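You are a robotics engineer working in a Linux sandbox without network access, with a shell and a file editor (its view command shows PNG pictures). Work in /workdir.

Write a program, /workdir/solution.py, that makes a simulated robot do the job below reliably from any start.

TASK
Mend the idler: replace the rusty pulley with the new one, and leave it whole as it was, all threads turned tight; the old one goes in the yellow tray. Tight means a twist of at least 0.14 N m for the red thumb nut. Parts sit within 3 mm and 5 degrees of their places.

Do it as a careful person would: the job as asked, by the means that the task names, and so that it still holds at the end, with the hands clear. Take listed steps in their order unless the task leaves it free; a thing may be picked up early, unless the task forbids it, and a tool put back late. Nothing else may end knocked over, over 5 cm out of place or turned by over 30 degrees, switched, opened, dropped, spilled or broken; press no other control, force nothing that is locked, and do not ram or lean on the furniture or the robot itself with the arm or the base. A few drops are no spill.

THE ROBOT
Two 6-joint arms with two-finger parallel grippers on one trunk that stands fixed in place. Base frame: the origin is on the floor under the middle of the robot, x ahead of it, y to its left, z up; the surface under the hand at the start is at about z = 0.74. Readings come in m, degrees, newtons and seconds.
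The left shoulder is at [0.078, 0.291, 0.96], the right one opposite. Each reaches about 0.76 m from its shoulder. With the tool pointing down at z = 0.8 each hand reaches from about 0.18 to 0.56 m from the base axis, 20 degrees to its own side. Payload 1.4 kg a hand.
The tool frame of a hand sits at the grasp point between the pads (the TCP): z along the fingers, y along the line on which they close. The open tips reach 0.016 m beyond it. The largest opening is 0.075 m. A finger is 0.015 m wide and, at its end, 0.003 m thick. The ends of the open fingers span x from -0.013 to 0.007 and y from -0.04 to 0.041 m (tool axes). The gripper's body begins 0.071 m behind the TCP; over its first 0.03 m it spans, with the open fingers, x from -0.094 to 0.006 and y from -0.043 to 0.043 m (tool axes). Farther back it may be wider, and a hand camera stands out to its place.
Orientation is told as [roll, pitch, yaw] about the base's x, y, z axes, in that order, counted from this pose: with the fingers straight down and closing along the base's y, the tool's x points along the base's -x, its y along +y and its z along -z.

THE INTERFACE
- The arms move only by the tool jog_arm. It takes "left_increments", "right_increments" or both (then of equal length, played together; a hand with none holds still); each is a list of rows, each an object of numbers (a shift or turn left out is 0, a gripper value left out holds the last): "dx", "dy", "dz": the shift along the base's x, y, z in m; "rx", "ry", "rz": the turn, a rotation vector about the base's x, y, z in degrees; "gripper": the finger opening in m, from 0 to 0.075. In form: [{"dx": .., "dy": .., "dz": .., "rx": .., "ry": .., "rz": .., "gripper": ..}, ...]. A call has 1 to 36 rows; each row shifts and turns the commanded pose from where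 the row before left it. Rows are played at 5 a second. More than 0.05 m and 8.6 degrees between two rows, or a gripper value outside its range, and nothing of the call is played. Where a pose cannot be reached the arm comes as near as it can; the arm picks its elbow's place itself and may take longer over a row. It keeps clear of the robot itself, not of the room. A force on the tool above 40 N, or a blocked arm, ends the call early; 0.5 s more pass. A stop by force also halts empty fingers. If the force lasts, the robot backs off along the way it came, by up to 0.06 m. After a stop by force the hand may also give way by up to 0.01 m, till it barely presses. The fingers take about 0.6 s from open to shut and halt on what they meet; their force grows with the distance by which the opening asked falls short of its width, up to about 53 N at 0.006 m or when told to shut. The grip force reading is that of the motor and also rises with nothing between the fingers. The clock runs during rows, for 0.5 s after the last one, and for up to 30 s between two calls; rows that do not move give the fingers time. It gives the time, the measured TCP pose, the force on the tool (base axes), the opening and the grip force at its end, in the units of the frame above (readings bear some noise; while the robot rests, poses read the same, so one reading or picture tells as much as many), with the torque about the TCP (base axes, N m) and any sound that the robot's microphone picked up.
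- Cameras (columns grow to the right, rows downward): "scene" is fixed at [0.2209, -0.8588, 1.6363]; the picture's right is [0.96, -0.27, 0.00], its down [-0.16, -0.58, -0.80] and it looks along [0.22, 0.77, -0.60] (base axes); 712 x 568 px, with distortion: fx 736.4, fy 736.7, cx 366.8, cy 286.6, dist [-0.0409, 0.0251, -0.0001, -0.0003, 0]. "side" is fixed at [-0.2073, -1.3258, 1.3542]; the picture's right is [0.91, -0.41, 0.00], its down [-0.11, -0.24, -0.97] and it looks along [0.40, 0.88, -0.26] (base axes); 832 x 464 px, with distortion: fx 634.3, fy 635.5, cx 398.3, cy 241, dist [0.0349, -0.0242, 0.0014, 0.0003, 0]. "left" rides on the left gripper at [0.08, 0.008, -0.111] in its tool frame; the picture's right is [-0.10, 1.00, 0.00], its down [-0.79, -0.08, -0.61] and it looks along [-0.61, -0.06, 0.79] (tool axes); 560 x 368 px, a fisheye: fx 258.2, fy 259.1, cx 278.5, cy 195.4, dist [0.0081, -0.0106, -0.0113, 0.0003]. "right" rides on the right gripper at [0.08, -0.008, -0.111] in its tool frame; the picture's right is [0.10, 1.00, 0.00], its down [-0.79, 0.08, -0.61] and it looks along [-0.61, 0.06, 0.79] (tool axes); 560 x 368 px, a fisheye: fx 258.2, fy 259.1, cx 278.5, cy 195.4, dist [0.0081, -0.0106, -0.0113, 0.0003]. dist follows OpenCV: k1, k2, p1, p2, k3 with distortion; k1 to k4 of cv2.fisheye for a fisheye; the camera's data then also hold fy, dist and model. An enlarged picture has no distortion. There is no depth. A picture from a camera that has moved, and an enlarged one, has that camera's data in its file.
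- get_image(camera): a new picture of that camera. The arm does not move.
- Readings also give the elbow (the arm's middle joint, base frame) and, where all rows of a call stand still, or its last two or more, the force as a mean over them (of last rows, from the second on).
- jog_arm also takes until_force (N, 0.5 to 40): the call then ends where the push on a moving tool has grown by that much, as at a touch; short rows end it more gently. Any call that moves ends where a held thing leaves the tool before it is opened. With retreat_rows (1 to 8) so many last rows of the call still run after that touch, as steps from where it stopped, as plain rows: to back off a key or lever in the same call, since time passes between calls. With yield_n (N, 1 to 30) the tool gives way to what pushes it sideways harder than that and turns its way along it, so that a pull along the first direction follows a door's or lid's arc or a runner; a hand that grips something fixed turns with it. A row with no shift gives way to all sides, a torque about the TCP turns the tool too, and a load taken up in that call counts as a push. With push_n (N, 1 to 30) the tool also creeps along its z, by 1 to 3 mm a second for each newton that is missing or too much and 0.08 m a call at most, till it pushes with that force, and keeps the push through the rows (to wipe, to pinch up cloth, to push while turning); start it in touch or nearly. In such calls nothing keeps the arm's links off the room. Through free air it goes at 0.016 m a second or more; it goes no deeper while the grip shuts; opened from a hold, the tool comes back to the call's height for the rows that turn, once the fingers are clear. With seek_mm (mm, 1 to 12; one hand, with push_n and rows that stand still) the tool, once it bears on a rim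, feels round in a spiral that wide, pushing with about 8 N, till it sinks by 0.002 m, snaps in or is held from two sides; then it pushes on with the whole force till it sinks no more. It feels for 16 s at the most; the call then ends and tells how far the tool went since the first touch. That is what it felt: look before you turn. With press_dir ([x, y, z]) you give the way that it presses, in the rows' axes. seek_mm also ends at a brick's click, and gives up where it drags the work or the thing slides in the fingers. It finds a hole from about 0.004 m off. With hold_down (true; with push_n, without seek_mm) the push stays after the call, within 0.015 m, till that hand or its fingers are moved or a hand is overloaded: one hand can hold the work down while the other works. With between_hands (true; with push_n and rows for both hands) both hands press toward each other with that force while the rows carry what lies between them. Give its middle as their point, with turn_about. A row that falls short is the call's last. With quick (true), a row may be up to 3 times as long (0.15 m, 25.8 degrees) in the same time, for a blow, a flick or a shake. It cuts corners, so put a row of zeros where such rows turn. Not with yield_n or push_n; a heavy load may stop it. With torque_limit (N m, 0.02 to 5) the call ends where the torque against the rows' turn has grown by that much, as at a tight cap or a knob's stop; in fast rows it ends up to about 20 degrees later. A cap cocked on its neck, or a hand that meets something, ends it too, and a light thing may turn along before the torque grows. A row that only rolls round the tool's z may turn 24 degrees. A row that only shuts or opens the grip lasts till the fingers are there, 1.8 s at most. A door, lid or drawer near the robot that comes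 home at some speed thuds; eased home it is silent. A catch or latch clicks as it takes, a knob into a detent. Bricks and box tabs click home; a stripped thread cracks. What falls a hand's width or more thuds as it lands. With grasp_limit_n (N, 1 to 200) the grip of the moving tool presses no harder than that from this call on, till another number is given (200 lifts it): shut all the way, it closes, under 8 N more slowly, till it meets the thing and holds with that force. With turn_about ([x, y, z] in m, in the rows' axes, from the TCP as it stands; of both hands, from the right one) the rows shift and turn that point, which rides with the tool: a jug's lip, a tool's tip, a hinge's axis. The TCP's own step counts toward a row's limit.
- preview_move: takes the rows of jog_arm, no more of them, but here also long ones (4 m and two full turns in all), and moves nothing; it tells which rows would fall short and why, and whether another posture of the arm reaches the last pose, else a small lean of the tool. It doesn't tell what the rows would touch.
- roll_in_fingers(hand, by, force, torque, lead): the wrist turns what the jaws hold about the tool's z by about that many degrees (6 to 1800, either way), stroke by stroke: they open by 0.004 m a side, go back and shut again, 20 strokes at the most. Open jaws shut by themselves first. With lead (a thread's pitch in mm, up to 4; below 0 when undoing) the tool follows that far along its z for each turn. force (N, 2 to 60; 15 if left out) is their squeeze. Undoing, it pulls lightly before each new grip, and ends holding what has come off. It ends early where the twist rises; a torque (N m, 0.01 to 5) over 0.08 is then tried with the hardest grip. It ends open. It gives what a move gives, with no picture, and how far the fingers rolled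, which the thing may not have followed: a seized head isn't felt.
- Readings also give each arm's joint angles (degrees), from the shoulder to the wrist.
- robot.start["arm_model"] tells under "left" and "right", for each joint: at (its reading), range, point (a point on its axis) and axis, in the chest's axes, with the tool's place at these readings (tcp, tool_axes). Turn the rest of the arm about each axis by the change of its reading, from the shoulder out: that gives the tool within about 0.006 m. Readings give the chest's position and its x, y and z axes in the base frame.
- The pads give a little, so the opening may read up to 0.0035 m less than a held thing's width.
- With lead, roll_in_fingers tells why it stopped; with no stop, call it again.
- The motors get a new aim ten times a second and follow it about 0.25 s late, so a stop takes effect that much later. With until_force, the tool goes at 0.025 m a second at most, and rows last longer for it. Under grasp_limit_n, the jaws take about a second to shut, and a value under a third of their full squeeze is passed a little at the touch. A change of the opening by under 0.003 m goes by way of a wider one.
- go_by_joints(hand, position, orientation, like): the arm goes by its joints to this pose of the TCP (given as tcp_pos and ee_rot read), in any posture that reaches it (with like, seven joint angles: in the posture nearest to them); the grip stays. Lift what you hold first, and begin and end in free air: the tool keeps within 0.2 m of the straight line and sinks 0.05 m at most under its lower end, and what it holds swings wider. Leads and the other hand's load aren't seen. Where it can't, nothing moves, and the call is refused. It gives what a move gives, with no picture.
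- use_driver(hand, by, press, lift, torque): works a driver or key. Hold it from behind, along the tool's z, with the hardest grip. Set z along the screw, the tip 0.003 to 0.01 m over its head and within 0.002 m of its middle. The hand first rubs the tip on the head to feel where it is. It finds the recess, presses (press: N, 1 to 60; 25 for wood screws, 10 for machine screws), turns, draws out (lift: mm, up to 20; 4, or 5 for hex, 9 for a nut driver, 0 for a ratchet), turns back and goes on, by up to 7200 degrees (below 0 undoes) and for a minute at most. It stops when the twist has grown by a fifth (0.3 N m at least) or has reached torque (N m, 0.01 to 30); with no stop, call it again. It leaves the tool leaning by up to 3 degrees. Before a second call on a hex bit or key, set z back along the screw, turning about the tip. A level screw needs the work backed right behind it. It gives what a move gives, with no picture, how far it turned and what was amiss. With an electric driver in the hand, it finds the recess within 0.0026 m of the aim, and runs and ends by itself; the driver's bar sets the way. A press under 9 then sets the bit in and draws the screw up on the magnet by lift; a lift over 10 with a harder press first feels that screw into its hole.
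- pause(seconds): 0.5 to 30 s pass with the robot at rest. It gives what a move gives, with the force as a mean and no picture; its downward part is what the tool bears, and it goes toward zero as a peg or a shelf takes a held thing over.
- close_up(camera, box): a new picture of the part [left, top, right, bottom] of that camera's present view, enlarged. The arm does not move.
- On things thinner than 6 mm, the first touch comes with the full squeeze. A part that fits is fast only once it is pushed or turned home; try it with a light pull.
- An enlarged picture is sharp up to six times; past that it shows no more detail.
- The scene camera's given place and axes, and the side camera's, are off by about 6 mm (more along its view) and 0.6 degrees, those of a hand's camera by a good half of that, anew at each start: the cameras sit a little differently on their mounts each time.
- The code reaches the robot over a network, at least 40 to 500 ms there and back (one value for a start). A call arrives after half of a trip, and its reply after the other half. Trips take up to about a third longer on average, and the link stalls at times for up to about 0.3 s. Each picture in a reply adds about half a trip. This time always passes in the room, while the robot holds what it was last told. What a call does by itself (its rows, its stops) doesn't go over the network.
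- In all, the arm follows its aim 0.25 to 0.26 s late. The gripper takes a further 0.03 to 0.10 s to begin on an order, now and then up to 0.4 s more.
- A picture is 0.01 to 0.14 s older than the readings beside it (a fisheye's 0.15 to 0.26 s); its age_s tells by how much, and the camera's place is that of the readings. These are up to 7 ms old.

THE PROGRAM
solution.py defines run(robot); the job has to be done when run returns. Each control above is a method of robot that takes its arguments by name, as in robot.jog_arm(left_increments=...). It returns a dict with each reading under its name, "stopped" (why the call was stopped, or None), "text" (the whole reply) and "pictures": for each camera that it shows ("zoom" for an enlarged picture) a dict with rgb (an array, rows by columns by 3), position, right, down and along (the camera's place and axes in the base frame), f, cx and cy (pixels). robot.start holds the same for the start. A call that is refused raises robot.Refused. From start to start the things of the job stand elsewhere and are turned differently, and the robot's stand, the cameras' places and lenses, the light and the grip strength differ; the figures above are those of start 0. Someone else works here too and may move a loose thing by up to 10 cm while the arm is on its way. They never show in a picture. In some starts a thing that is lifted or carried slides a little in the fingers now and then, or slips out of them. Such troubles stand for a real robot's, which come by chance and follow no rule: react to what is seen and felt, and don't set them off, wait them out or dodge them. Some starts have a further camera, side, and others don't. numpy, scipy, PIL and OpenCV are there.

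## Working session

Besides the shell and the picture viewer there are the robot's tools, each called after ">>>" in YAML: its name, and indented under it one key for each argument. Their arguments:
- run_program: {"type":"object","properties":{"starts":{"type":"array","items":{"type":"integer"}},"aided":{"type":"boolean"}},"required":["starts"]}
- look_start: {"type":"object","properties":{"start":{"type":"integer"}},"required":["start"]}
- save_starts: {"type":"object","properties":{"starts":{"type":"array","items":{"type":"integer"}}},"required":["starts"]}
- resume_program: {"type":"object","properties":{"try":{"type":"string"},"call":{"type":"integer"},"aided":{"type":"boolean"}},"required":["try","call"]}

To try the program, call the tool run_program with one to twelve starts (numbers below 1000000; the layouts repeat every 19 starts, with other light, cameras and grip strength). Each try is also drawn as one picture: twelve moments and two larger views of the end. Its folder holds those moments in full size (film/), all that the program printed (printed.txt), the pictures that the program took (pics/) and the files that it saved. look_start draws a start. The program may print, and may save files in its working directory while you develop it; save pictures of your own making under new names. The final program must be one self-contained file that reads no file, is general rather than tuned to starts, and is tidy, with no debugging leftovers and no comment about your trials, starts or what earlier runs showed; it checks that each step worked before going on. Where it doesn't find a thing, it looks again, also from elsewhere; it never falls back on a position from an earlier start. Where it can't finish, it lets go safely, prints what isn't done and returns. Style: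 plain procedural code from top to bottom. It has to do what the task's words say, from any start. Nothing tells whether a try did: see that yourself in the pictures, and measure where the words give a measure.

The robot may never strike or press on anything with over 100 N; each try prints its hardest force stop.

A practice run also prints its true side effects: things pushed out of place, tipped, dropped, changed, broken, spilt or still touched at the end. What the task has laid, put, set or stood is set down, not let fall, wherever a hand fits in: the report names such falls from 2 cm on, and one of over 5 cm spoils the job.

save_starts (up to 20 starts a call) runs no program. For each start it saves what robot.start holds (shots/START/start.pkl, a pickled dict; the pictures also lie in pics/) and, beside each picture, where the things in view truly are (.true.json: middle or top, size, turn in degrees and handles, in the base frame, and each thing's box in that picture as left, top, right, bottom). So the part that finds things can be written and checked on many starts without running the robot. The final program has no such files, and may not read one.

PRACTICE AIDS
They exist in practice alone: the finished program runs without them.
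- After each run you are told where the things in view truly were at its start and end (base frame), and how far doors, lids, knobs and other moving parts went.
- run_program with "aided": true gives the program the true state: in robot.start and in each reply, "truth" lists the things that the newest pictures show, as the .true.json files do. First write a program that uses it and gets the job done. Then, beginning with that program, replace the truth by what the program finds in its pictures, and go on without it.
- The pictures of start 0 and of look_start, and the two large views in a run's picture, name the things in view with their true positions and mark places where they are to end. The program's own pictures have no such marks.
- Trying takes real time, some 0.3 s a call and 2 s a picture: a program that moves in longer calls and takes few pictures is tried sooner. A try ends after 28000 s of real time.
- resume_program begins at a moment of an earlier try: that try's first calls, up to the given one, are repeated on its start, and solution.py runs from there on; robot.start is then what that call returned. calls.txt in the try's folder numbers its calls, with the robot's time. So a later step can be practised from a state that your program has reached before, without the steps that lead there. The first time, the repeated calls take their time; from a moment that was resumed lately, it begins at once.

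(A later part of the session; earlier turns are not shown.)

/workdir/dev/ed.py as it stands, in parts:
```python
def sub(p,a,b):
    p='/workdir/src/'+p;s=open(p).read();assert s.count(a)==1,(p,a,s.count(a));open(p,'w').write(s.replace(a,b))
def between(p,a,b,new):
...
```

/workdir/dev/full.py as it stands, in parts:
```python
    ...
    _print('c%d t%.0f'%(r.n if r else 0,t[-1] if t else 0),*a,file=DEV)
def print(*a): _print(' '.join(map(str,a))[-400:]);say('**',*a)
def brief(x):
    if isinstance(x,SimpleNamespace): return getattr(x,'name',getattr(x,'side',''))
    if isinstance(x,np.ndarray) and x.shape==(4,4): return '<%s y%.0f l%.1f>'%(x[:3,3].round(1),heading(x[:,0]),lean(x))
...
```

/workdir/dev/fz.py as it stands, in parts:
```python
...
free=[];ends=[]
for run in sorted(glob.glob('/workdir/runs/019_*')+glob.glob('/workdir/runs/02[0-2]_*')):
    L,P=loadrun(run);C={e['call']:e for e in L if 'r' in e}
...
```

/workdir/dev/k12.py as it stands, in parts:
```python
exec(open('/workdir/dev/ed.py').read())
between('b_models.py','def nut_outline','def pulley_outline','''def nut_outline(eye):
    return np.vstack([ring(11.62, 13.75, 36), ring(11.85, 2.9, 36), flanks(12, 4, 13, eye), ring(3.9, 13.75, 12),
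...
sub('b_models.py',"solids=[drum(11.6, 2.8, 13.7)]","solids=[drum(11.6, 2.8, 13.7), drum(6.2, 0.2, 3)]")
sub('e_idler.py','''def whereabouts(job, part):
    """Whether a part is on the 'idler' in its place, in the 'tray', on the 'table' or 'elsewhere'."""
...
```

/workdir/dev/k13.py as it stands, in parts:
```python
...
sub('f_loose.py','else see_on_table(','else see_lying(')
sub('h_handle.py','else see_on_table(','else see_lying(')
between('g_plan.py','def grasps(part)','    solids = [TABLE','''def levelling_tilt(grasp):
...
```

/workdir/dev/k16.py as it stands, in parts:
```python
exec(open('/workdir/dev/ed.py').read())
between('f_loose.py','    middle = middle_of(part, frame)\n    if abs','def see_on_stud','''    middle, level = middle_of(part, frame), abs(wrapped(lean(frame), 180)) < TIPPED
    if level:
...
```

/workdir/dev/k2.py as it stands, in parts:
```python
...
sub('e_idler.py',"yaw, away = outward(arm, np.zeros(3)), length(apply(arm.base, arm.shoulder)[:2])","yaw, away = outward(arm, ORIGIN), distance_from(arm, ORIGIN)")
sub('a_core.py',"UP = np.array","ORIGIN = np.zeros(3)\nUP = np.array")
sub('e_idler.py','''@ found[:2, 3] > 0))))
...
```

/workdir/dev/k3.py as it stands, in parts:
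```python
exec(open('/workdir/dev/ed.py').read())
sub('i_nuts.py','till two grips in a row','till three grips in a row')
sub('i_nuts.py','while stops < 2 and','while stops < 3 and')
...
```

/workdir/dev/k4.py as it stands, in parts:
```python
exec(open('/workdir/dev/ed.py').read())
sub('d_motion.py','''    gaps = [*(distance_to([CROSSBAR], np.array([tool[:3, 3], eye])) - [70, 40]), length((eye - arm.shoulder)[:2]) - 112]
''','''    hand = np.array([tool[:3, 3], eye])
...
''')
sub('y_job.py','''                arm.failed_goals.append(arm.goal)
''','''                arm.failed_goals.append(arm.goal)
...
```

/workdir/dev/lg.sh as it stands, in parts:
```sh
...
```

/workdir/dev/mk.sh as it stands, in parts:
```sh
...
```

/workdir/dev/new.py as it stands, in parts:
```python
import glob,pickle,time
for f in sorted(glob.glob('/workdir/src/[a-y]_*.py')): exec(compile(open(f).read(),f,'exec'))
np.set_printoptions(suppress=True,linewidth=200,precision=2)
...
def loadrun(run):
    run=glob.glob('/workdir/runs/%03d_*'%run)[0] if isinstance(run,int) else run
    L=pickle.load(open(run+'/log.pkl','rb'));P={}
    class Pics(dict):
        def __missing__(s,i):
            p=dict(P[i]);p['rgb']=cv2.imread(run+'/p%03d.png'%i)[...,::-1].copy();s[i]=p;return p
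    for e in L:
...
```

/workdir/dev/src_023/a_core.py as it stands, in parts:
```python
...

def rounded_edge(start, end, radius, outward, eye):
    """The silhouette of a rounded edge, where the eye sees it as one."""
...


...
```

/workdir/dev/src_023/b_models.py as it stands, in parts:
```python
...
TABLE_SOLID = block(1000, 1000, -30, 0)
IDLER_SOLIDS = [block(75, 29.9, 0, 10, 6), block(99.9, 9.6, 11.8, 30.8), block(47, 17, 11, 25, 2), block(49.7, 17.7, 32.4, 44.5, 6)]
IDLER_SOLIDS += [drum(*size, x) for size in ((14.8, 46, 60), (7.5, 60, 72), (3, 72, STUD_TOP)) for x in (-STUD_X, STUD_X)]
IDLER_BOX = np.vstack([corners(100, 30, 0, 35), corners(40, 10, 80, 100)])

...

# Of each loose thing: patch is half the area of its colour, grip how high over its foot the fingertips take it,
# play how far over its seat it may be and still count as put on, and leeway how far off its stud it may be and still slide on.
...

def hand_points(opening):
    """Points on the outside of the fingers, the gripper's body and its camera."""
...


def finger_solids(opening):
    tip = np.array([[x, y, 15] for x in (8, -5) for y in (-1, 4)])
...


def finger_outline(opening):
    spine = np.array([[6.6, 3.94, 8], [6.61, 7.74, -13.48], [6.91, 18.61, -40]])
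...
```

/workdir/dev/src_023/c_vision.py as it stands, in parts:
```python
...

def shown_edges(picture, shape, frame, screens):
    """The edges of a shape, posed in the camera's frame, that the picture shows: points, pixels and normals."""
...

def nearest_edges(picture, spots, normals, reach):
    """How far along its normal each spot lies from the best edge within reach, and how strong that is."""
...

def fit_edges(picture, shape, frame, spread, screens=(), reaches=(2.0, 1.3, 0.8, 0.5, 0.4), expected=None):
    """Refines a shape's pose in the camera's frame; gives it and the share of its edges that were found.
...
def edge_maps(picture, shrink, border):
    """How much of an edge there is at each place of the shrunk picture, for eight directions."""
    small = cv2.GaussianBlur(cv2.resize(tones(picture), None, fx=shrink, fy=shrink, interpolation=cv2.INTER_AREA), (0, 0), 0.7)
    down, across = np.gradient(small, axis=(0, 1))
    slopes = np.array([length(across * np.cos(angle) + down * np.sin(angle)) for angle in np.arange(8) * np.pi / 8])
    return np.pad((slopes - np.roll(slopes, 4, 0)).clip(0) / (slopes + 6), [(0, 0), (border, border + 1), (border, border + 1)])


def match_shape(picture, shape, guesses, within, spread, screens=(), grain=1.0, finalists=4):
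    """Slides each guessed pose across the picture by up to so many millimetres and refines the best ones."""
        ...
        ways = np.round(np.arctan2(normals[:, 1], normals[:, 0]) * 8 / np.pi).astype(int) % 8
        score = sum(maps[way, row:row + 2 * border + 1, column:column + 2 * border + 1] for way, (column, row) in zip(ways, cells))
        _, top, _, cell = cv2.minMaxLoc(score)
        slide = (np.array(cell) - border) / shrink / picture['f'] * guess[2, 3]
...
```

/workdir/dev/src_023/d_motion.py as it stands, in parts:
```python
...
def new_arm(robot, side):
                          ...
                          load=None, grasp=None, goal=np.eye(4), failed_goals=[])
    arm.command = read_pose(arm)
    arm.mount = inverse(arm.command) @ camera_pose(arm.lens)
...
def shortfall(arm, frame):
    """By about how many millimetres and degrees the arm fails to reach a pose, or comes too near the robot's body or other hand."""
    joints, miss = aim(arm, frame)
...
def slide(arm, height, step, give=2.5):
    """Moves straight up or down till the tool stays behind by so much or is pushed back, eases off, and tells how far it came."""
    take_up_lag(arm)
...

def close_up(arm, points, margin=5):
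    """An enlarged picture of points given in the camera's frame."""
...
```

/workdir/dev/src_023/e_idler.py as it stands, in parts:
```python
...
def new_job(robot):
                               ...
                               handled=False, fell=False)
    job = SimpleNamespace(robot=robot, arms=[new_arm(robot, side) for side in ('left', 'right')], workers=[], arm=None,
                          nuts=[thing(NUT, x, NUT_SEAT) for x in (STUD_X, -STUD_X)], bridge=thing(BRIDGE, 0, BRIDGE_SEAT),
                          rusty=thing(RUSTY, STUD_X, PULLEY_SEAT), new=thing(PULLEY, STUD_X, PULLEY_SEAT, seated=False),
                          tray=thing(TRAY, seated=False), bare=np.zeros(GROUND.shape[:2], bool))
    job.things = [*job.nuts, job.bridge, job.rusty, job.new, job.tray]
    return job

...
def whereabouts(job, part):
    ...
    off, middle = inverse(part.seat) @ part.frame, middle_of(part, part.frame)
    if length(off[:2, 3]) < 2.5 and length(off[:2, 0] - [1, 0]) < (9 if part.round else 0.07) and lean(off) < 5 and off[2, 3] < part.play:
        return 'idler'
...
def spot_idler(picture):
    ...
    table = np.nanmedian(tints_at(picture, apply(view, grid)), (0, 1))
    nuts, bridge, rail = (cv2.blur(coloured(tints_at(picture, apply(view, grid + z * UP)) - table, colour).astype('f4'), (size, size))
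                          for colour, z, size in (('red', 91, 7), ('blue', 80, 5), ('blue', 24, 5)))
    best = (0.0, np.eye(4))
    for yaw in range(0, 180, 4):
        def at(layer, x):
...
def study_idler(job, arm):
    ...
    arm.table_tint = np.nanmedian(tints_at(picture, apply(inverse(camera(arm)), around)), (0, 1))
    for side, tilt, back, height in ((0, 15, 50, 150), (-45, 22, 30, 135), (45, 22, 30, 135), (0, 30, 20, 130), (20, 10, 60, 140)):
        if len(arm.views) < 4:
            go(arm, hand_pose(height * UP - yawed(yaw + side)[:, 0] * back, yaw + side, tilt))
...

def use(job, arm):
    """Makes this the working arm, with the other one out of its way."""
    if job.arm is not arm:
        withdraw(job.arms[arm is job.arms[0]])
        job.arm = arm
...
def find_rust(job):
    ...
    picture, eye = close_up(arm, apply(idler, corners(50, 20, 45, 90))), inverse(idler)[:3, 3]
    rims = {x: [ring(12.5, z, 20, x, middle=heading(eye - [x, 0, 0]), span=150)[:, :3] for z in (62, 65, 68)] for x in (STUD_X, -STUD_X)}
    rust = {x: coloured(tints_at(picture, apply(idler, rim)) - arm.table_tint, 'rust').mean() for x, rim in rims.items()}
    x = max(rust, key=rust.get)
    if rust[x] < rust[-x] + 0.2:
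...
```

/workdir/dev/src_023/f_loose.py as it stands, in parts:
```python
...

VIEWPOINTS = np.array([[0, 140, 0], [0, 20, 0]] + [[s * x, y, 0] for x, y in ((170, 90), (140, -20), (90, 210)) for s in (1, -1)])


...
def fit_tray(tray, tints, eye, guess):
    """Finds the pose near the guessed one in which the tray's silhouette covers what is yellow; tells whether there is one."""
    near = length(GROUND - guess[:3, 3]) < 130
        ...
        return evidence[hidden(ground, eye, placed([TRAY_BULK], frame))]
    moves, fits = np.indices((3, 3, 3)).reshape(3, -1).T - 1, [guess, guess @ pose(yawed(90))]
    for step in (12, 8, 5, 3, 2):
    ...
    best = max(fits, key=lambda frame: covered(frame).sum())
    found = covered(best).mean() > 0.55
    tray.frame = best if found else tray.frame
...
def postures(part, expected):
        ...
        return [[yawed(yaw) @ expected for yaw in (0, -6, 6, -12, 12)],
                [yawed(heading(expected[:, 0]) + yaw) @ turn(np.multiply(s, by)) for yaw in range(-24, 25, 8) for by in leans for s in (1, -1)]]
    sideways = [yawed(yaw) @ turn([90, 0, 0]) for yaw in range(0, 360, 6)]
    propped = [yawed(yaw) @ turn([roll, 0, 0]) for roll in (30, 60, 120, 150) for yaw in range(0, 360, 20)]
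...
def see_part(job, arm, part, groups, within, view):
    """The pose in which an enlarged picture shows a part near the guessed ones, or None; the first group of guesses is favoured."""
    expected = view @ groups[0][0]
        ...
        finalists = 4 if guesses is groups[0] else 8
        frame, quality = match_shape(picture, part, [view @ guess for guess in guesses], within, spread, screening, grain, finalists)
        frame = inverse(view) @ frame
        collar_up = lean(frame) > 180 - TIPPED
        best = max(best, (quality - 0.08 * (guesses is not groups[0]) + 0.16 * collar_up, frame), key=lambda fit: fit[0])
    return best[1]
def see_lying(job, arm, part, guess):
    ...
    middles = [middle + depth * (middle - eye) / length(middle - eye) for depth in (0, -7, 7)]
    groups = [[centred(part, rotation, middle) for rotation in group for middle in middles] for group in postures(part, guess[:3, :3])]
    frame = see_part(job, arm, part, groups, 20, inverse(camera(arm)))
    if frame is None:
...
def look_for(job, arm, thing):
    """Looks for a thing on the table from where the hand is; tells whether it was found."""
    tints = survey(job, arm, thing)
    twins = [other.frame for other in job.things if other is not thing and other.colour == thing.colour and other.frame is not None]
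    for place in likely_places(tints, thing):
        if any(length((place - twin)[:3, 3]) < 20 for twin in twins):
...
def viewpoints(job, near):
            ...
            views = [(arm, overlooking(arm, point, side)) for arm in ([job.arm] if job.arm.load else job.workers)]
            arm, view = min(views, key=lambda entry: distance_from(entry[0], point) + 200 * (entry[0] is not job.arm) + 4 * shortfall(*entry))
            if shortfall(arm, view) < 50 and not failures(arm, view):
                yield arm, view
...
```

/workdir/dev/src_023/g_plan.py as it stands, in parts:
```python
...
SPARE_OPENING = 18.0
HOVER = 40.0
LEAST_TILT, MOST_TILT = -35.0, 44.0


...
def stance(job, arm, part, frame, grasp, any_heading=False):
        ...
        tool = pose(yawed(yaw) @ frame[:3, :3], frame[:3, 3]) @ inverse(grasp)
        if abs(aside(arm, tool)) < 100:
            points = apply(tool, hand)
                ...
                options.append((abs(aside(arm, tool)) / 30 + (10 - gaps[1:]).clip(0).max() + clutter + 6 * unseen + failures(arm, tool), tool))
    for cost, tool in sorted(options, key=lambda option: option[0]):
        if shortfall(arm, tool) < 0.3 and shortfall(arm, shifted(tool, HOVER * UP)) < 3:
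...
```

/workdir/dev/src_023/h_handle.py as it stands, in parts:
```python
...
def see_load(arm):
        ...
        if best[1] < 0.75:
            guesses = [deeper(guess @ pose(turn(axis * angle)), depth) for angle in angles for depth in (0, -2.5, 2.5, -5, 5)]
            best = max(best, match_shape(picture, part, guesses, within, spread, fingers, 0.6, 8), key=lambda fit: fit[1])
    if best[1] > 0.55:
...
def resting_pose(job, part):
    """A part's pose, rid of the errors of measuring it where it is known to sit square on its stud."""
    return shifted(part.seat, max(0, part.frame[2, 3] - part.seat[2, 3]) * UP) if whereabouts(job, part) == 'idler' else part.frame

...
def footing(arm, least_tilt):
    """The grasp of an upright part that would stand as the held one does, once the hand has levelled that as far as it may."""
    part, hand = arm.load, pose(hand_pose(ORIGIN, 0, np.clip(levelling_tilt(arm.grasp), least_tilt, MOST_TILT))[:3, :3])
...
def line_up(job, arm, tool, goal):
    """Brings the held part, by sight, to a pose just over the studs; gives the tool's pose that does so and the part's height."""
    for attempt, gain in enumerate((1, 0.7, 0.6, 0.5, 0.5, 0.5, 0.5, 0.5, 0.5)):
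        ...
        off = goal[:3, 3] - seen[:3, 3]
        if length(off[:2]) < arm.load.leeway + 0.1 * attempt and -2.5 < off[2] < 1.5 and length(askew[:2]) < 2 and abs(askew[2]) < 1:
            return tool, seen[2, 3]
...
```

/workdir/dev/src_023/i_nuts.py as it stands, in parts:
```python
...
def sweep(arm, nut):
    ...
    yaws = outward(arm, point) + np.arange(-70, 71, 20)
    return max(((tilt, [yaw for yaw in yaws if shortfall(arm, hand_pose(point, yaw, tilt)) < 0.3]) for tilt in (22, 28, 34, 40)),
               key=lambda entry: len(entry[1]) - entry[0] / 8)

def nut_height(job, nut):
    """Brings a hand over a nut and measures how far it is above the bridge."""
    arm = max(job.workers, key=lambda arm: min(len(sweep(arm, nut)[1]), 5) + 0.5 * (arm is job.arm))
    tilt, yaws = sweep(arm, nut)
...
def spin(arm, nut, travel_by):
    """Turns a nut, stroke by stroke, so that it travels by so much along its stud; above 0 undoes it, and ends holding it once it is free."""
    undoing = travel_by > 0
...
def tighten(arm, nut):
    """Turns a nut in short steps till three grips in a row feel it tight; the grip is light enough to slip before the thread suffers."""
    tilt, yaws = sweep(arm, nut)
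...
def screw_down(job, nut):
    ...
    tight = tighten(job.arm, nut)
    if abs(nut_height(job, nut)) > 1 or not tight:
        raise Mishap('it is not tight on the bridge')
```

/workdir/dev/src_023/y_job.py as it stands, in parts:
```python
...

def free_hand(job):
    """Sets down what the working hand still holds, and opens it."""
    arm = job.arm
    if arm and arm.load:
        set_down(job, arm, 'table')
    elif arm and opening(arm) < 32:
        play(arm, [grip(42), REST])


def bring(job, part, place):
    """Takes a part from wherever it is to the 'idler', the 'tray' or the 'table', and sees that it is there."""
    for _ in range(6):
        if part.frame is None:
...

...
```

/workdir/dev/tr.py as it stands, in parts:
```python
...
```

```bash
cd /workdir; c=$(grep "no free spot" runs/023_start89/dev.txt | head -1 | cut -d' ' -f1 | tr -d c); dev/lg.sh 023_start89 $((c-8)) $((c+40)) "fit " | head -24; python3 dev/tr.py 023_start89 0 600 'yellow tray'; echo; c=$(grep "in the way" runs/023_start91/dev.txt | head -1 | cut -d' ' -f1 | tr -d c); dev/lg.sh 023_start91 $((c-9)) $((c+9)) | head -20; python3 dev/tr.py 023_start91 $((c-12)) $((c+8)) 'pulley' | cut -c1-150; python3 dev/calls.py 023_start91 $((c-4)) $c | cut -c1-150
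```

```text
c183 t370 slide ((41.5), 5.5) {'give': 5} came 39.8 z 99.8 F [ 0.4 1. -0.6] w 27.0
c184 t371 > set_down right tray
c184 t371 choose_spot rusty pulley = 8.69 <[179. 42. 4.] y180 l0.0>
c186 t374 likely_places yellow tray = <[234. 33. 0.] y90 l0.0>
c187 t374 choose_spot rusty pulley = inf None
c187 t374 choose_spot rusty pulley = inf None
c187 t374 choose_spot rusty pulley = inf None
c187 t374 choose_spot rusty pulley = inf None
c187 t374 ** put the rusty pulley in the tray: no free spot is seen for the rusty pulley
c187 t374 > set_down right table
c187 t374 choose_spot rusty pulley = 0.07 <[120. 135. 0.] y0 l0.0>
c190 t381 choose_spot rusty pulley = 0.07 <[120. 135. 0.] y0 l0.0>
c196 t391 slide (-25, 2.5) {} came -5.0 z 3.0 F [-0.1 0.5 0.2] w 27.0
c199 t394 see_part rusty pulley = <[121.5 133.6 2.9] y12 l0.5>
c199 t394 choose_spot rusty pulley = inf None
c199 t394 choose_spot rusty pulley = inf None
c199 t394 choose_spot rusty pulley = inf None
c199 t394 choose_spot rusty pulley = 8.19 <[205.4 36.9 4. ] y177 l0.0>
c199 t394 choose_spot rusty pulley = 8.21 <[224.7 23.9 4. ] y177 l0.0>
c199 t394 plan rusty pulley tray = right <[ 6.7 0. 19.2] y180 l140.0> tray
c199 t394 > pick_up right rusty pulley
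c201 t399 see_part rusty pulley = <[121.3 134.3 2.9] y12 l0.7>
c205 t406 > set_down right tray
c205 t406 choose_spot rusty pulley = 7.79 <[205.4 36.9 4. ] y177 l0.0>
1 [([200.0, 40.0, 12.0], -90.0, 0)]
214 [([201.0, 39.0, 12.0], -90.0, 0)]
215 [([203.0, 37.0, 12.0], -90.0, 0)]
216 [([204.0, 37.0, 12.0], -90.0, 0)]

c196 t387 slide (-25, 2.5) {} came -7.4 z 5.5 F [0.4 0.5 1.6] w 26.9
c199 t390 fit rusty pulley p32 q0.98 off [1.1 0.3 1.1] [-0.1 0.1 0. ]
c199 t390 fit rusty pulley p32 q0.38 off [-9.3 1.3 1. ] [-1.6 60. 0.9]
c199 t390 fit rusty pulley p32 q0.52 off [-7. 4.6 4. ] [29.5 43.2 41.9]
c199 t390 see_part rusty pulley = <[205.2 37.4 6.6] y12 l0.6>
c199 t390 ===== put the new pulley on
c199 t390 plan new pulley idler = right <[ 6.7 0. 19.2] y180 l140.0> idler
c199 t390 > pick_up right new pulley
c201 t396 fit new pulley p33 q0.97 off [ 5.7 -0. 1.4] [-0.4 -0.4 -0. ]
c201 t396 see_part new pulley = <[144.6 -36.9 1.4] y0 l0.5>
c204 t401 ** put the new pulley on: something is in the way of the fingers
c204 t401 plan new pulley idler = right <[ 6.7 0. 19.2] y180 l140.0> idler
c204 t401 > pick_up right new pulley
c206 t404 fit new pulley p34 q0.96 off [-0.5 1.8 2. ] [-0.5 -0.4 0. ]
c206 t404 see_part new pulley = <[143.9 -37.7 2. ] y0 l0.7>
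c210 t410 > put_on right
c212 t413 fit new pulley p35 q0.98 off [0.1 4.5 1.3] [ 3.6 0. -0. ]
c212 t413 > line_up right <[ 28. 2.3 117.4] y133 l140.5>
192 [([142.0, -38.0, 7.0], 5.0, 0), ([-30.0, 0.0, 53.0], -90.0, 0), ([201.0, 40.0, 15.0], -79.0, 1)]
193 [([142.0, -38.0, 7.0], 5.0, 0), ([-30.0, 0.0, 53.0], -90.0, 0), ([201.0, 40.0, 12.0], -79.0, 1)]
194 [([142.0, -38.0, 7.0], 5.0, 0), ([-30.0, 0.0, 53.0], -90.0, 0), ([202.0, 39.0, 11.0], -79.0, 0)]
195 [([142.0, -38.0, 7.0], 5.0, 0), ([-30.0, 0.0, 53.0], -90.0, 0), ([203.0, 38.0, 11.0], -79.0, 0)]
210 [([141.0, -37.0, 28.0], 5.0, 0), ([-30.0, 0.0, 53.0], -90.0, 0), ([203.0, 38.0, 11.0], -79.0, 0)]
211 [([26.0, 2.0, 122.0], 41.0, 1), ([-30.0, 0.0, 53.0], -90.0, 0), ([203.0, 38.0, 11.0], -79.0, 0)]
200 r 19 [ 71. -59.  -5.   3.  -9. -60.] -> [508.7  83.  796.4] [-1.6, -39.5, -4.8] F [-3.3, -4.5, 1.1] w45.8 J [ 46.  68.  46.  41. 121.  44.] 
202 r 4 [  3.   4. -32.  -0.   1.  12.] -> [510.9  85.8 762.9] [-2.3, -38.7, 7.0] F [-6.5, -5.9, 1.3] w45.8 J [ 45.  67.  55.  27. 115.  32.] 
203 r 3 [ 1.  1. -6.  0.  0.  0.] -> [512.4  88.  759.6] [-1.8, -38.7, 6.7] F [0.6, -0.3, 0.9] w45.8 J [ 45.  68.  54.  27. 114.  32.] 
204 r 4 [ 0.  0. 30.  0.  0.  0.] -> [513.5  88.6 787.4] [-1.8, -38.6, 6.6] F [6.3, 7.0, -1.5] w45.8 J [ 45.  66.  51.  32. 114.  32.] 
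```

```bash
cd /workdir; python3 - <<'E'
import glob,re,numpy as np
v=[];b=[]
for f in sorted(glob.glob('runs/019_*/dev.txt')+glob.glob('runs/020_*/dev.txt')+glob.glob('runs/023_*/dev.txt')):
    L=[l for l in open(f) if 'nut_height' in l or 'tighten' in l]
    for i,l in enumerate(L):
        if 'tighten thumb nut = ' in l and i+1<len(L): v.append(float(L[i+1].split('=')[1]))
        if '> tighten' in l: b.append(float(L[i-1].split('=')[1]))
print(len(v),np.percentile(v,[0,5,25,50,75,95,100]).round(2),np.std(v).round(2));print('before',np.percentile(b,[0,5,25,50,75,95,100]).round(2))
E
cat > /tmp/e5.py <<'E'
exec(open('/workdir/dev/ed.py').read())
sub('i_nuts.py','if abs(nut_height(job, nut)) > 1 or not tight:','if nut_height(job, nut) > 1.8 or not tight:')
E
grep -n "def plan" -A16 src/g_plan.py
```

```text
64 [-0.42 -0.37 -0.2  -0.04  0.13  0.67  1.04] 0.31
before [0.91 1.32 1.56 1.7  1.85 2.   2.11]
86:def plan(job, part, place):
87-    """The arm and the grasp for taking a part to a place, or to the table if it is tipped or no arm manages the whole way."""
88-    options, place = [(np.inf, None, None, None)], place if lean(part.frame) < TIPPED else 'table'
89-    for arm in sorted(job.workers, key=lambda arm: arm is not job.arm):
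90-        for grasp, effort in grasps(part):
91-            effort += 15 * (arm is not job.arm)
92-            if all(effort < option[0] for option in options):
93-                effort += stance(job, arm, part, part.frame, grasp)[0]
94-            if all(effort < option[0] for option in options):
95-                onward = (stance(job, arm, part, part.seat, grasp)[0] if place == 'idler' else
96-                          choose_spot(job, arm, part, grasp, tray_spots(job))[0] if place == 'tray' else 0)
97-                options.append((effort + min(onward, 100), arm, grasp, place if onward < 100 else 'table'))
98-    return min(options, key=lambda option: option[0])[1:]
99-
100-
```

```bash
cd /workdir
cat > /tmp/e6.py <<'E'
exec(open('/workdir/dev/ed.py').read())
import re
def infn(p,name,old,new):
    f='/workdir/src/'+p;s=open(f).read();i=s.index('def %s('%name);j=s.find('\n\n\n',i);j=len(s) if j<0 else j
    open(f,'w').write(s[:i]+re.sub(r'(?<![\w.])%s\b(?!\()'%old,new,s[i:j])+s[j:])
infn('a_core.py','rounded_edge','outward','facing')
for n in ('hand_points','finger_solids','finger_outline'): infn('b_models.py',n,'opening','gap')
for n in ('shown_edges','fit_edges','match_shape'): infn('c_vision.py',n,'screens','cover')
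infn('c_vision.py','shown_edges','run','tangents');infn('c_vision.py','nearest_edges','aside','beside');infn('c_vision.py','match_shape','slide','shift')
infn('i_nuts.py','spin','rise','gain')
B='b_models.py'
sub(B,"block(47, 17, 11, 25, 2), block(49.7","block(47, 17, 11, 25, 2),\n                 block(49.7")
sub(B,"IDLER_SOLIDS += [drum(*size, x) for size in ((14.8, 46, 60), (7.5, 60, 72), (3, 72, STUD_TOP)) for x in (-STUD_X, STUD_X)]","IDLER_SOLIDS += [drum(*size, x) for size in ((14.8, 46, 60), (7.5, 60, 72), (3, 72, STUD_TOP))\n                 for x in (-STUD_X, STUD_X)]")
between(B,'# Of each loose thing','TRAY = ','''# Of each loose thing: patch is the half size of the area of its colour, grip how high over its foot the fingertips
# take it, play how far over its seat it may be and still count as put on, leeway how far off its stud it may be and
# still slide on, and box some points that bound it.

NUT = dict(name='thumb nut', colour='red', patch=(7, 7), round=True, threaded=True, width=23.8, height=14.0,
           grip=4.8, play=8.5, leeway=0.65, outline=nut_outline, box=rims(12, 14),
           solids=[drum(11.6, 2.8, 13.7), drum(6.2, 0.2, 3)])
PULLEY = dict(name='new pulley', colour='grey', patch=(8, 8), round=True, threaded=False, width=28.0, height=14.0,
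              grip=4.5, play=2.0, leeway=0.45, outline=pulley_outline, box=rims(14, 14),
              solids=[drum(12, 0.5, 13.5), drum(13.5, 12.3, 13.9), drum(13.5, 0.1, 1.7)])
RUSTY = dict(PULLEY, name='rusty pulley', colour='rust')
BRIDGE = dict(name='bridge', colour='blue', patch=(36, 7), round=False, threaded=False, width=18.0, height=9.0,
              grip=3.8, play=2.0, leeway=0.65, outline=bridge_outline, box=corners(40.5, 10.5, 0, 9),
              solids=[block(24, 9, 0.7, 8.3), drum(10.4, 0.7, 8.3, STUD_X), drum(10.4, 0.7, 8.3, -STUD_X)])
''')
C='c_vision.py'
sub(C,"    small = cv2.GaussianBlur(cv2.resize(tones(picture), None, fx=shrink, fy=shrink, interpolation=cv2.INTER_AREA), (0, 0), 0.7)\n    down, across = np.gradient(small, axis=(0, 1))","    small = cv2.resize(tones(picture), None, fx=shrink, fy=shrink, interpolation=cv2.INTER_AREA)\n    down, across = np.gradient(cv2.GaussianBlur(small, (0, 0), 0.7), axis=(0, 1))")
sub(C,"    return np.pad((slopes - np.roll(slopes, 4, 0)).clip(0) / (slopes + 6), [(0, 0)","    clarity = (slopes - np.roll(slopes, 4, 0)).clip(0) / (slopes + 6)\n    return np.pad(clarity, [(0, 0)")
sub(C,"column:column + 2 * border + 1] for way","column:column + 2 * border + 1]\n                    for way")
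D='d_motion.py'
sub(D,"By about how many millimetres and degrees the arm fails to reach a pose, or comes too near the robot's body or other hand.","By about how many millimetres and degrees the arm misses a pose, or comes too near the body or the other hand.")
sub(D,"Moves straight up or down till the tool stays behind by so much or is pushed back, eases off, and tells how far it came.","Moves straight up or down till the tool lags by so much or is pushed back, eases off, and tells how far it came.")
E='e_idler.py'
sub(E,"    if length(off[:2, 3]) < 2.5 and length(off[:2, 0] - [1, 0]) < (9 if part.round else 0.07) and lean(off) < 5 and off[2, 3] < part.play:","    square = lean(off) < 5 and (part.round or length(off[:2, 0] - [1, 0]) < 0.07)\n    if square and length(off[:2, 3]) < 2.5 and off[2, 3] < part.play:")
between(E,"    nuts, bridge, rail = ","    for yaw in range(0, 180, 4)",'''
    def share(colour, z, size):
        found = coloured(tints_at(picture, apply(view, grid + z * UP)) - table, colour)
        return cv2.blur(found.astype('f4'), (size, size))
    nuts, bridge, rail = share('red', 91, 7), share('blue', 80, 5), share('blue', 24, 5)
    best = (0.0, np.eye(4))
''')
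sub(E,"    for side, tilt, back, height in ((0, 15, 50, 150), (-45, 22, 30, 135), (45, 22, 30, 135), (0, 30, 20, 130), (20, 10, 60, 140)):","    for side, tilt, back, height in ((0, 15, 50, 150), (-45, 22, 30, 135), (45, 22, 30, 135), (0, 30, 20, 130),\n                                     (20, 10, 60, 140)):")
between(E,"    rims = {x","    x = max(rust",'''    rust = {}
    for x in (STUD_X, -STUD_X):
        rim = [ring(12.5, z, 20, x, middle=heading(eye - [x, 0, 0]), span=150)[:, :3] for z in (62, 65, 68)]
        rust[x] = coloured(tints_at(picture, apply(idler, rim)) - arm.table_tint, 'rust').mean()
''')
F='f_loose.py'
sub(F,"[0, 20, 0]] + [[s * x","[0, 20, 0]]\n                      + [[s * x")
sub(F,"Finds the pose near the guessed one in which the tray's silhouette covers what is yellow; tells whether there is one.","Moves the tray's silhouette from a guessed pose till it covers what is yellow; tells whether it then does.")
between(F,"    moves, fits = np.indices","    found = covered",'''
    def best_of(frames):
        return max(frames, key=lambda frame: covered(frame).sum())
    moves, fits = np.indices((3, 3, 3)).reshape(3, -1).T - 1, [guess, guess @ pose(yawed(90))]
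    for step in (12, 8, 5, 3, 2):
        fits = [best_of(fit @ pose(yawed(yaw), [x, y, 0]) for x, y, yaw in step * moves) for fit in fits]
    best = best_of(fits)
''')
sub(F,"turn(np.multiply(s, by)) for yaw in range(-24","turn(np.multiply(s, by))\n                 for yaw in range(-24")
sub(F,"The pose in which an enlarged picture shows a part near the guessed ones, or None; the first group of guesses is favoured.","The pose in which an enlarged picture shows a part, or None; the first group of guessed poses is favoured.")
sub(F,"        frame, quality = match_shape(picture, part, [view @ guess for guess in guesses], within, spread, screening, grain, finalists)","        seen = [view @ guess for guess in guesses]\n        frame, quality = match_shape(picture, part, seen, within, spread, screening, grain, finalists)")
sub(F,"for middle in middles] for group in postures","for middle in middles]\n              for group in postures")
sub(F,"for other in job.things if other is not thing and other.colour == thing.colour and other.frame is not None]","for other in job.things\n             if other is not thing and other.colour == thing.colour and other.frame is not None]")
sub(F,"200 * (entry[0] is not job.arm) + 4","200 * (entry[0] is not job.arm)\n                            + 4")
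G='g_plan.py'
between(G,"        if abs(aside(arm, tool)) < 100:","    for cost, tool in sorted",'''        if abs(aside(arm, tool)) >= 100:
            continue
        points = apply(tool, hand)
        gaps = np.array([distance_to([solid], points).min() for solid in solids])
        if gaps.min() > 0.3:
            cells = ((points[points[:, 2] < 40] - GROUND[0, 0])[:, :2] / CELL).astype(int)
            column, row = cells.clip(0, np.subtract(job.bare.shape[::-1], 1)).T
            cramped, clutter = (10 - gaps[1:]).clip(0).max(), (~job.bare[row, column]).sum() / 40
            unseen = hidden(rim, (tool @ arm.mount)[:3, 3] + HOVER * UP, solids[1:]).mean()
            options.append((abs(aside(arm, tool)) / 30 + cramped + clutter + 6 * unseen + failures(arm, tool), tool))
''')
sub(G,"The arm and the grasp for taking a part to a place, or to the table if it is tipped or no arm manages the whole way.","The arm and the grasp for taking a part to a place, or to the table if it is tipped or needs a change of grip.")
H='h_handle.py'
sub(H,"depth) for angle in angles for depth","depth)\n                       for angle in angles for depth")
sub(H,"    return shifted(part.seat, max(0, part.frame[2, 3] - part.seat[2, 3]) * UP) if whereabouts(job, part) == 'idler' else part.frame","    if whereabouts(job, part) != 'idler':\n        return part.frame\n    return shifted(part.seat, max(0, part.frame[2, 3] - part.seat[2, 3]) * UP)")
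sub(H,"The grasp of an upright part that would stand as the held one does, once the hand has levelled that as far as it may.","The grasp of an upright part that would stand as the held one does, once that is levelled as far as may be.")
sub(H,"Brings the held part, by sight, to a pose just over the studs; gives the tool's pose that does so and the part's height.","Brings the held part, by sight, to a pose just over the studs; gives the tool's pose and the part's height.")
sub(H,"        if length(off[:2]) < arm.load.leeway + 0.1 * attempt and -2.5 < off[2] < 1.5 and length(askew[:2]) < 2 and abs(askew[2]) < 1:","        square = length(askew[:2]) < 2 and abs(askew[2]) < 1\n        if square and length(off[:2]) < arm.load.leeway + 0.1 * attempt and -2.5 < off[2] < 1.5:")
I='i_nuts.py'
between(I,"    return max(((tilt, [yaw","\n\ndef nut_height",'''    sweeps = [(tilt, [yaw for yaw in yaws if shortfall(arm, hand_pose(point, yaw, tilt)) < 0.3])
              for tilt in (22, 28, 34, 40)]
    return max(sweeps, key=lambda entry: len(entry[1]) - entry[0] / 8)
''')
sub(I,"Turns a nut, stroke by stroke, so that it travels by so much along its stud; above 0 undoes it, and ends holding it once it is free.","Turns a nut stroke by stroke till it has gone so far up its stud (below 0: down), or is free and in the hand.")
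sub(I,"Turns a nut in short steps till three grips in a row feel it tight; the grip is light enough to slip before the thread suffers.","Turns a nut in short steps till three grips in a row feel it tight; the grip slips before the thread suffers.")
between('y_job.py',"    steps = [","    try:\n        while",'''    steps = [('find the idler', find_idler),
             ('find the rusty pulley', find_rust),
             ('find the tray', locate, job.tray),
             ('find the new pulley', locate, job.new),
             ('take the first nut off', bring, first, 'table'),
             ('take the second nut off', bring, second, 'table'),
             ('take the bridge off', bring, job.bridge, 'table'),
             ('put the rusty pulley in the tray', bring, job.rusty, 'tray'),
             ('put the new pulley on', bring, job.new, 'idler'),
             ('put the bridge on', bring, job.bridge, 'idler'),
             ('screw the first nut tight', fit_nut, first),
             ('screw the second nut tight', fit_nut, second),
             ('see that the rusty pulley is in the tray', check_tray)]
''')
E
python3 /tmp/e6.py; grep -n '.\{121,\}' src/*.py | cut -c5-
```

```text
b_models.py:62:                  ring(3.87, 4.5 + 4.15 * side, 5, s * STUD_X, middle=near, span=80), flanks(10.47, 2, 7, eye, s * STUD_X)]
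c_vision.py:4:    return pose(rotation_from([picture['right'], picture['down'], picture['along']]), np.multiply(picture['position'], 1000))
c_vision.py:49:        profile += cv2.remap(tones(picture), grid.astype('f4'), None, cv2.INTER_CUBIC, borderMode=cv2.BORDER_REPLICATE) / 3
c_vision.py:74:        pull = np.c_[normals, -(normals * seen[:, :2]).sum(1) / seen[:, 2]] * (picture['f'] / seen[:, 2:]) @ frame[:3, :3]
d_motion.py:20:    arm = SimpleNamespace(robot=robot, side=side, model=start['arm_model'][side], lens=start['pictures'][side], reply=start,
d_motion.py:49:        axis, pivot = np.divide(model['axis'][joint], length(model['axis'][joint])), np.multiply(model['point'][joint], 1000)
d_motion.py:59:    """Joint angles within limits for a pose in the base frame, leaning the tool if need be, and by how much they miss it."""
d_motion.py:136:    return [pose(turn(rotation * k / count) @ start[:3, :3], start[:3, 3] + shift * k / count) for k in range(1, count + 1)]
d_motion.py:140:    """Plays poses and grip rows one after the other, and checks that they ran through and that the load is still held."""
d_motion.py:189:    """Moves straight up or down till the tool lags by so much or is pushed back, eases off, and tells how far it came."""
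e_idler.py:4:COLOURS = {'bare': [(-0.14, 0.2), (-0.17, 0.11)], 'grey': [(-0.3, 0.03), (0.12, 0.55)], 'yellow': [(-0.15, 0.3), (-4, -0.3)],
e_idler.py:42:                          nuts=[thing(NUT, x, NUT_SEAT) for x in (STUD_X, -STUD_X)], bridge=thing(BRIDGE, 0, BRIDGE_SEAT),
e_idler.py:130:        errors = [inverse(idler_in_base(values) @ tool) @ forward(arm, joints + values[:6])[0] for joints, tool in arm.views]
e_idler.py:142:            travel(arm, hand_pose(200 * UP - yawed(yaw)[:, 0] * max(away - 270, 0), yaw + side, 0), 190, [grip(75), REST])
f_loose.py:91:        best = max(best, (quality - 0.08 * (guesses is not groups[0]) + 0.16 * collar_up, frame), key=lambda fit: fit[0])
f_loose.py:135:        if fit_tray(thing, tints, camera(arm)[:3, 3], place) if thing is job.tray else see_lying(job, arm, thing, place):
h_handle.py:12:            best = max(best, match_shape(picture, part, guesses, within, spread, fingers, 0.6, 8), key=lambda fit: fit[1])
h_handle.py:86:    """A spot for the held part in the tray or on the table, and the tool's pose for it; looks round if none is known."""
i_nuts.py:75:        play(arm, [grip(nut.width + 12), *(hand_pose(point, back, tilt) for back in yaws if back > yaw), REST], quick=True)
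```

>>> save_starts:
  starts: [89,84]

```text
shots/89: start.pkl, pics/000_scene.true.json, pics/000_right.true.json, pics/000_left.true.json, pics/000_side.true.json
shots/84: start.pkl, pics/000_scene.true.json, pics/000_right.true.json, pics/000_left.true.json, pics/000_side.true.json
```

```bash
cd /workdir; cat > /tmp/e7.py <<'E'
exec(open('/workdir/dev/ed.py').read())
sub('b_models.py',"span=80), flanks(10.47","span=80),\n                  flanks(10.47")
C='c_vision.py'
sub(C,"    return pose(rotation_from([picture['right'], picture['down'], picture['along']]), np.multiply","    axes = [picture['right'], picture['down'], picture['along']]\n    return pose(rotation_from(axes), np.multiply")
sub(C,"cv2.INTER_CUBIC, borderMode","cv2.INTER_CUBIC,\n                             borderMode")
sub(C,"/ seen[:, 2]] * (picture['f'] / seen[:, 2:]) @ frame[:3, :3]\n","/ seen[:, 2]] * (picture['f'] / seen[:, 2:])\n        pull = pull @ frame[:3, :3]\n")
D='d_motion.py'
between(D,"    arm = SimpleNamespace(","    arm.command = read_pose",'''    chest = pose(rotation_from(start['chest axes']), np.multiply(start['chest position'], 1000))
    arm = SimpleNamespace(robot=robot, side=side, model=start['arm_model'][side], lens=start['pictures'][side],
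                          reply=start, chest=chest, base=np.eye(4), offsets=np.zeros(6), views=[], knows_mount=False,
                          table_tint=None, load=None, grasp=None, goal=np.eye(4), failed_goals=[])
''')
sub(D,"        axis, pivot = np.divide(model['axis'][joint], length(model['axis'][joint])), np.multiply(model['point'][joint], 1000)","        axis = np.divide(model['axis'][joint], length(model['axis'][joint]))\n        pivot = np.multiply(model['point'][joint], 1000)")
sub(D,"Joint angles within limits for a pose in the base frame, leaning the tool if need be, and by how much they miss it.","Joint angles within limits for a pose in the base frame, leaning the tool if need be, and how far they miss.")
sub(D,"shift * k / count) for k","shift * k / count)\n            for k")
sub(D,"Plays poses and grip rows one after the other, and checks that they ran through and that the load is still held.","Plays poses and grip rows in turn, and checks that they ran through and that the load is still held.")
sub(D,"eases off, and tells how far it came.","eases off, and gives the way made.")
E='e_idler.py'
between(E,"COLOURS = ","CELL = ","""COLOURS = {'bare': [(-0.14, 0.2), (-0.17, 0.11)], 'grey': [(-0.3, 0.03), (0.12, 0.55)],
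           'yellow': [(-0.15, 0.3), (-4, -0.3)], 'rust': [(0.25, 0.9), (-0.9, 0.15)],
           'red': [(0.8, 4), (-0.1, 2)], 'blue': [(-4, -0.3), (0.5, 4)]}
""")
between(E,"    job = SimpleNamespace(","    job.things","""    job = SimpleNamespace(robot=robot, arms=[new_arm(robot, side) for side in ('left', 'right')], workers=[], arm=None,
                          nuts=[thing(NUT, x, NUT_SEAT) for x in (STUD_X, -STUD_X)],
                          bridge=thing(BRIDGE, 0, BRIDGE_SEAT), rusty=thing(RUSTY, STUD_X, PULLEY_SEAT),
                          new=thing(PULLEY, STUD_X, PULLEY_SEAT, seated=False), tray=thing(TRAY, seated=False),
                          bare=np.zeros(GROUND.shape[:2], bool))
""")
sub(E,"values[:6])[0] for joints","values[:6])[0]\n                  for joints")
sub(E,"            travel(arm, hand_pose(200 * UP - yawed(yaw)[:, 0] * max(away - 270, 0), yaw + side, 0), 190, [grip(75), REST])","            near_shoulder = 200 * UP - yawed(yaw)[:, 0] * max(away - 270, 0)\n            travel(arm, hand_pose(near_shoulder, yaw + side, 0), 190, [grip(75), REST])")
F='f_loose.py'
sub(F,"        collar_up = lean(frame) > 180 - TIPPED\n        best = max(best, (quality - 0.08 * (guesses is not groups[0]) + 0.16 * collar_up, frame), key=lambda fit: fit[0])","        unexpected, collar_up = guesses is not groups[0], lean(frame) > 180 - TIPPED\n        best = max(best, (quality - 0.08 * unexpected + 0.16 * collar_up, frame), key=lambda fit: fit[0])")
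sub(F,"    tints = survey(job, arm, thing)\n    twins","    tints, eye = survey(job, arm, thing), camera(arm)[:3, 3]\n    twins")
sub(F,"fit_tray(thing, tints, camera(arm)[:3, 3], place)","fit_tray(thing, tints, eye, place)")
H='h_handle.py'
sub(H,"            best = max(best, match_shape(picture, part, guesses, within, spread, fingers, 0.6, 8), key=lambda fit: fit[1])","            match = match_shape(picture, part, guesses, within, spread, fingers, 0.6, 8)\n            best = max(best, match, key=lambda fit: fit[1])")
sub(H,"A spot for the held part in the tray or on the table, and the tool's pose for it; looks round if none is known.","A spot for the held part in the tray or on the table, and the tool's pose for it; looks round if need be.")
sub('i_nuts.py',"        play(arm, [grip(nut.width + 12), *(hand_pose(point, back, tilt) for back in yaws if back > yaw), REST], quick=True)","        way_back = [hand_pose(point, back, tilt) for back in yaws if back > yaw]\n        play(arm, [grip(nut.width + 12), *way_back, REST], quick=True)")
E
python3 /tmp/e7.py; grep -n '.\{121,\}' src/*.py | cut -c5-
cat > dev/rp.py <<'E'
# replays a logged run through the code in a source folder; prints a digest of the calls made
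import sys,glob,pickle,hashlib,cv2,numpy as np
src,run=sys.argv[1],'/workdir/runs/'+sys.argv[2]
G={};exec(''.join(open(f).read() for f in sorted(glob.glob(src+'/[a-y]_*.py'))),G)
L=[e for e in pickle.load(open(run+'/log.pkl','rb')) if 'r' in e];H=hashlib.md5();worst=[0]
class R:
    class Refused(Exception): pass
    start=pickle.load(open('/workdir/shots/%s/start.pkl'%run.split('start')[1],'rb'));n=0
    def __getattr__(s,name):
        def call(**kw):
            e=L[R.n];R.n+=1
            if e['kind']!=name: print('out of step at',R.n,name,e['kind'],H.hexdigest());sys.exit()
            H.update(repr((name,kw)).encode());worst[0]+=kw!=e['kw'];r=dict(e['r'])
            if 'p' in e: r['pictures']={'zoom' if name=='close_up' else kw['camera']:dict(e['p'],rgb=cv2.imread(run+'/p%03d.png'%e['p']['id'])[...,::-1].copy())}
            return r
        return call
G['run'](R());print(R.n,len(L),'calls differing from log',worst[0],H.hexdigest())
E
for r in 023_start89 023_start84; do python3 dev/rp.py dev/src_023 $r > /tmp/o1 2>&1 & python3 dev/rp.py src $r > /tmp/o2 2>&1; wait; tail -n3 /tmp/o1 /tmp/o2; done
```

```text
==> /tmp/o1 <==
put the rusty pulley in the tray: no free spot is seen for the rusty pulley
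The idler is mended.
563 563 calls differing from log 0 b4a350973bf2a0d2b6ae64c0f19ddca7

==> /tmp/o2 <==
put the rusty pulley in the tray: no free spot is seen for the rusty pulley
The idler is mended.
563 563 calls differing from log 0 b4a350973bf2a0d2b6ae64c0f19ddca7
==> /tmp/o1 <==
put the new pulley on: it is not where it should be
The idler is mended.
534 534 calls differing from log 0 0cc574e9a821852208bed07dce3cdcbc

==> /tmp/o2 <==
put the new pulley on: it is not where it should be
The idler is mended.
534 534 calls differing from log 0 0cc574e9a821852208bed07dce3cdcbc
```

```bash
cd /workdir; cat > /tmp/e8.py <<'E'
exec(open('/workdir/dev/ed.py').read())
sub('i_nuts.py','if abs(nut_height(job, nut)) > 1 or not tight:','if abs(nut_height(job, nut)) > 1.5 or not tight:')
G='g_plan.py'
sub(G,'HOVER = 40.0\n','HOVER = 40.0\nEASY_REACH = 520.0\n')
sub(G,'''    for arm in sorted(job.workers, key=lambda arm: arm is not job.arm):
        for grasp, effort in grasps(part):
            effort += 15 * (arm is not job.arm)
''','''    ends = part.frame, {'idler': part.seat, 'tray': job.tray.frame, 'table': part.frame}[place]
    for arm in sorted(job.workers, key=lambda arm: arm is not job.arm):
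        stretch = max(0, *(distance_from(arm, end[:3, 3]) - EASY_REACH for end in ends))
        for grasp, effort in grasps(part):
            effort += 15 * (arm is not job.arm) + stretch / 3
''')
Y='y_job.py'
between(Y,'def free_hand','def bring','''def free_hand(job):
    """Sets down what the working hand still holds, and opens it; raises the other hand if that was in its way."""
    arm = job.arm
    if arm is None:
        return
    if 'meet the other arm' in arm.reply['text']:
        rise(other_arm(job, arm), 60)
    if arm.load:
        set_down(job, arm, 'table')
    elif opening(arm) < 32:
        play(arm, [grip(42), REST])


''')
sub(Y,'''                if job.arm and arm is not job.arm and 'meet the other arm' in job.arm.reply['text']:
                    rise(arm, 60)
''','')
sub(Y,'''        if part.frame is None:
            locate(job, part)
''','''        if place == 'tray' and job.tray.frame is None:
            locate(job, job.tray)
        if part.frame is None:
            locate(job, part)
''')
sub(Y,"    except (Stuck, robot.Refused) as trouble:\n        print(f'Stopped","    except Exception as trouble:\n        print(f'Stopped")
sub('e_idler.py','def use(job, arm):','''def other_arm(job, arm):
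    return job.arms[arm is job.arms[0]]


def use(job, arm):''')
sub('e_idler.py','withdraw(job.arms[arm is job.arms[0]])','withdraw(other_arm(job, arm))')
E
python3 /tmp/e8.py; cat src/y_job.py | sed -n 1,85p
```

```text
# ---------------------------------------------------------------- the job

def free_hand(job):
    """Sets down what the working hand still holds, and opens it; raises the other hand if that was in its way."""
    arm = job.arm
    if arm is None:
        return
    if 'meet the other arm' in arm.reply['text']:
        rise(other_arm(job, arm), 60)
    if arm.load:
        set_down(job, arm, 'table')
    elif opening(arm) < 32:
        play(arm, [grip(42), REST])


def bring(job, part, place):
    """Takes a part from wherever it is to the 'idler', the 'tray' or the 'table', and sees that it is there."""
    for _ in range(6):
        if place == 'tray' and job.tray.frame is None:
            locate(job, job.tray)
        if part.frame is None:
            locate(job, part)
        now = whereabouts(job, part)
        if now == place and not (now == 'tray' and part.fell):
            return
        if now == 'idler' and part.threaded:
            unscrew(job, part)
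            set_down(job, job.arm, place)
            continue
        arm, grasp, next_place = plan(job, part, place)
        if arm is None and now == place:
            return
        if arm is None:
            forget(part)
            raise Mishap('no hand gets at it')
        use(job, arm)
        pick_up(job, arm, part, grasp)
        if next_place == 'idler':
            put_on(job, arm)
        else:
            set_down(job, arm, next_place)
    raise Mishap(f'it does not get to the {place}')


def fit_nut(job, nut):
    bring(job, nut, 'idler')
    screw_down(job, nut)


def check_tray(job):
    locate(job, job.tray)
    locate(job, job.rusty)
    bring(job, job.rusty, 'tray')


def persist(job, name, action, arguments):
    """Does one step of the job, and begins it anew after each mishap."""
    for _ in range(8):
        try:
            free_hand(job)
            return action(job, *arguments)
        except Mishap as mishap:
            print(f'{name}: {mishap}')
            for arm in job.arms:
                arm.failed_goals.append(arm.goal)
    raise Stuck('the step failed again and again')


def clear_away(job):
    """Leaves the hand empty and out of the way; a part for which no spot is found is lowered where it is."""
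    arm = job.arm
    for attempt in range(5):
        try:
            if attempt > 2 and arm.load:
                slide(arm, -250, 4)
                let_go(arm, arm.load)
            free_hand(job)
            return withdraw(arm) if arm else None
        except (Mishap, job.robot.Refused) as trouble:
            print(f'clear away: {trouble}')


def run(robot):
    job = new_job(robot)
    first, second = job.nuts
```

```bash
cd /workdir; python3 - <<'E'
p='/workdir/dev/full.py';s=open(p).read()
s=s.replace("def print(*a): _print(' '.join(map(str,a))[-400:]);say('**',*a)","def print(*a):\n    _print(' '.join(map(str,a))[-400:]);say('**',*a)\n    if 'Stopped' in str(a): say(traceback.format_exc())")
open(p,'w').write(s)
E
cat > dev/giveup.py <<'E'
_set_down=set_down;_landing=landing;N=[0]
def set_down(job,arm,place):
    N[0]+=1
    if N[0]==1: raise Stuck('test')
    return _set_down(job,arm,place)
def landing(job,arm,place,wish):
    if arm.side=='right':
        travel(arm,hand_pose([-60,110,130],outward(arm,ORIGIN),20));raise Mishap('test: no spot')
    return _landing(job,arm,place,wish)
E
dev/mk.sh dev/full.py dev/giveup.py
```

```text
(no output)
```

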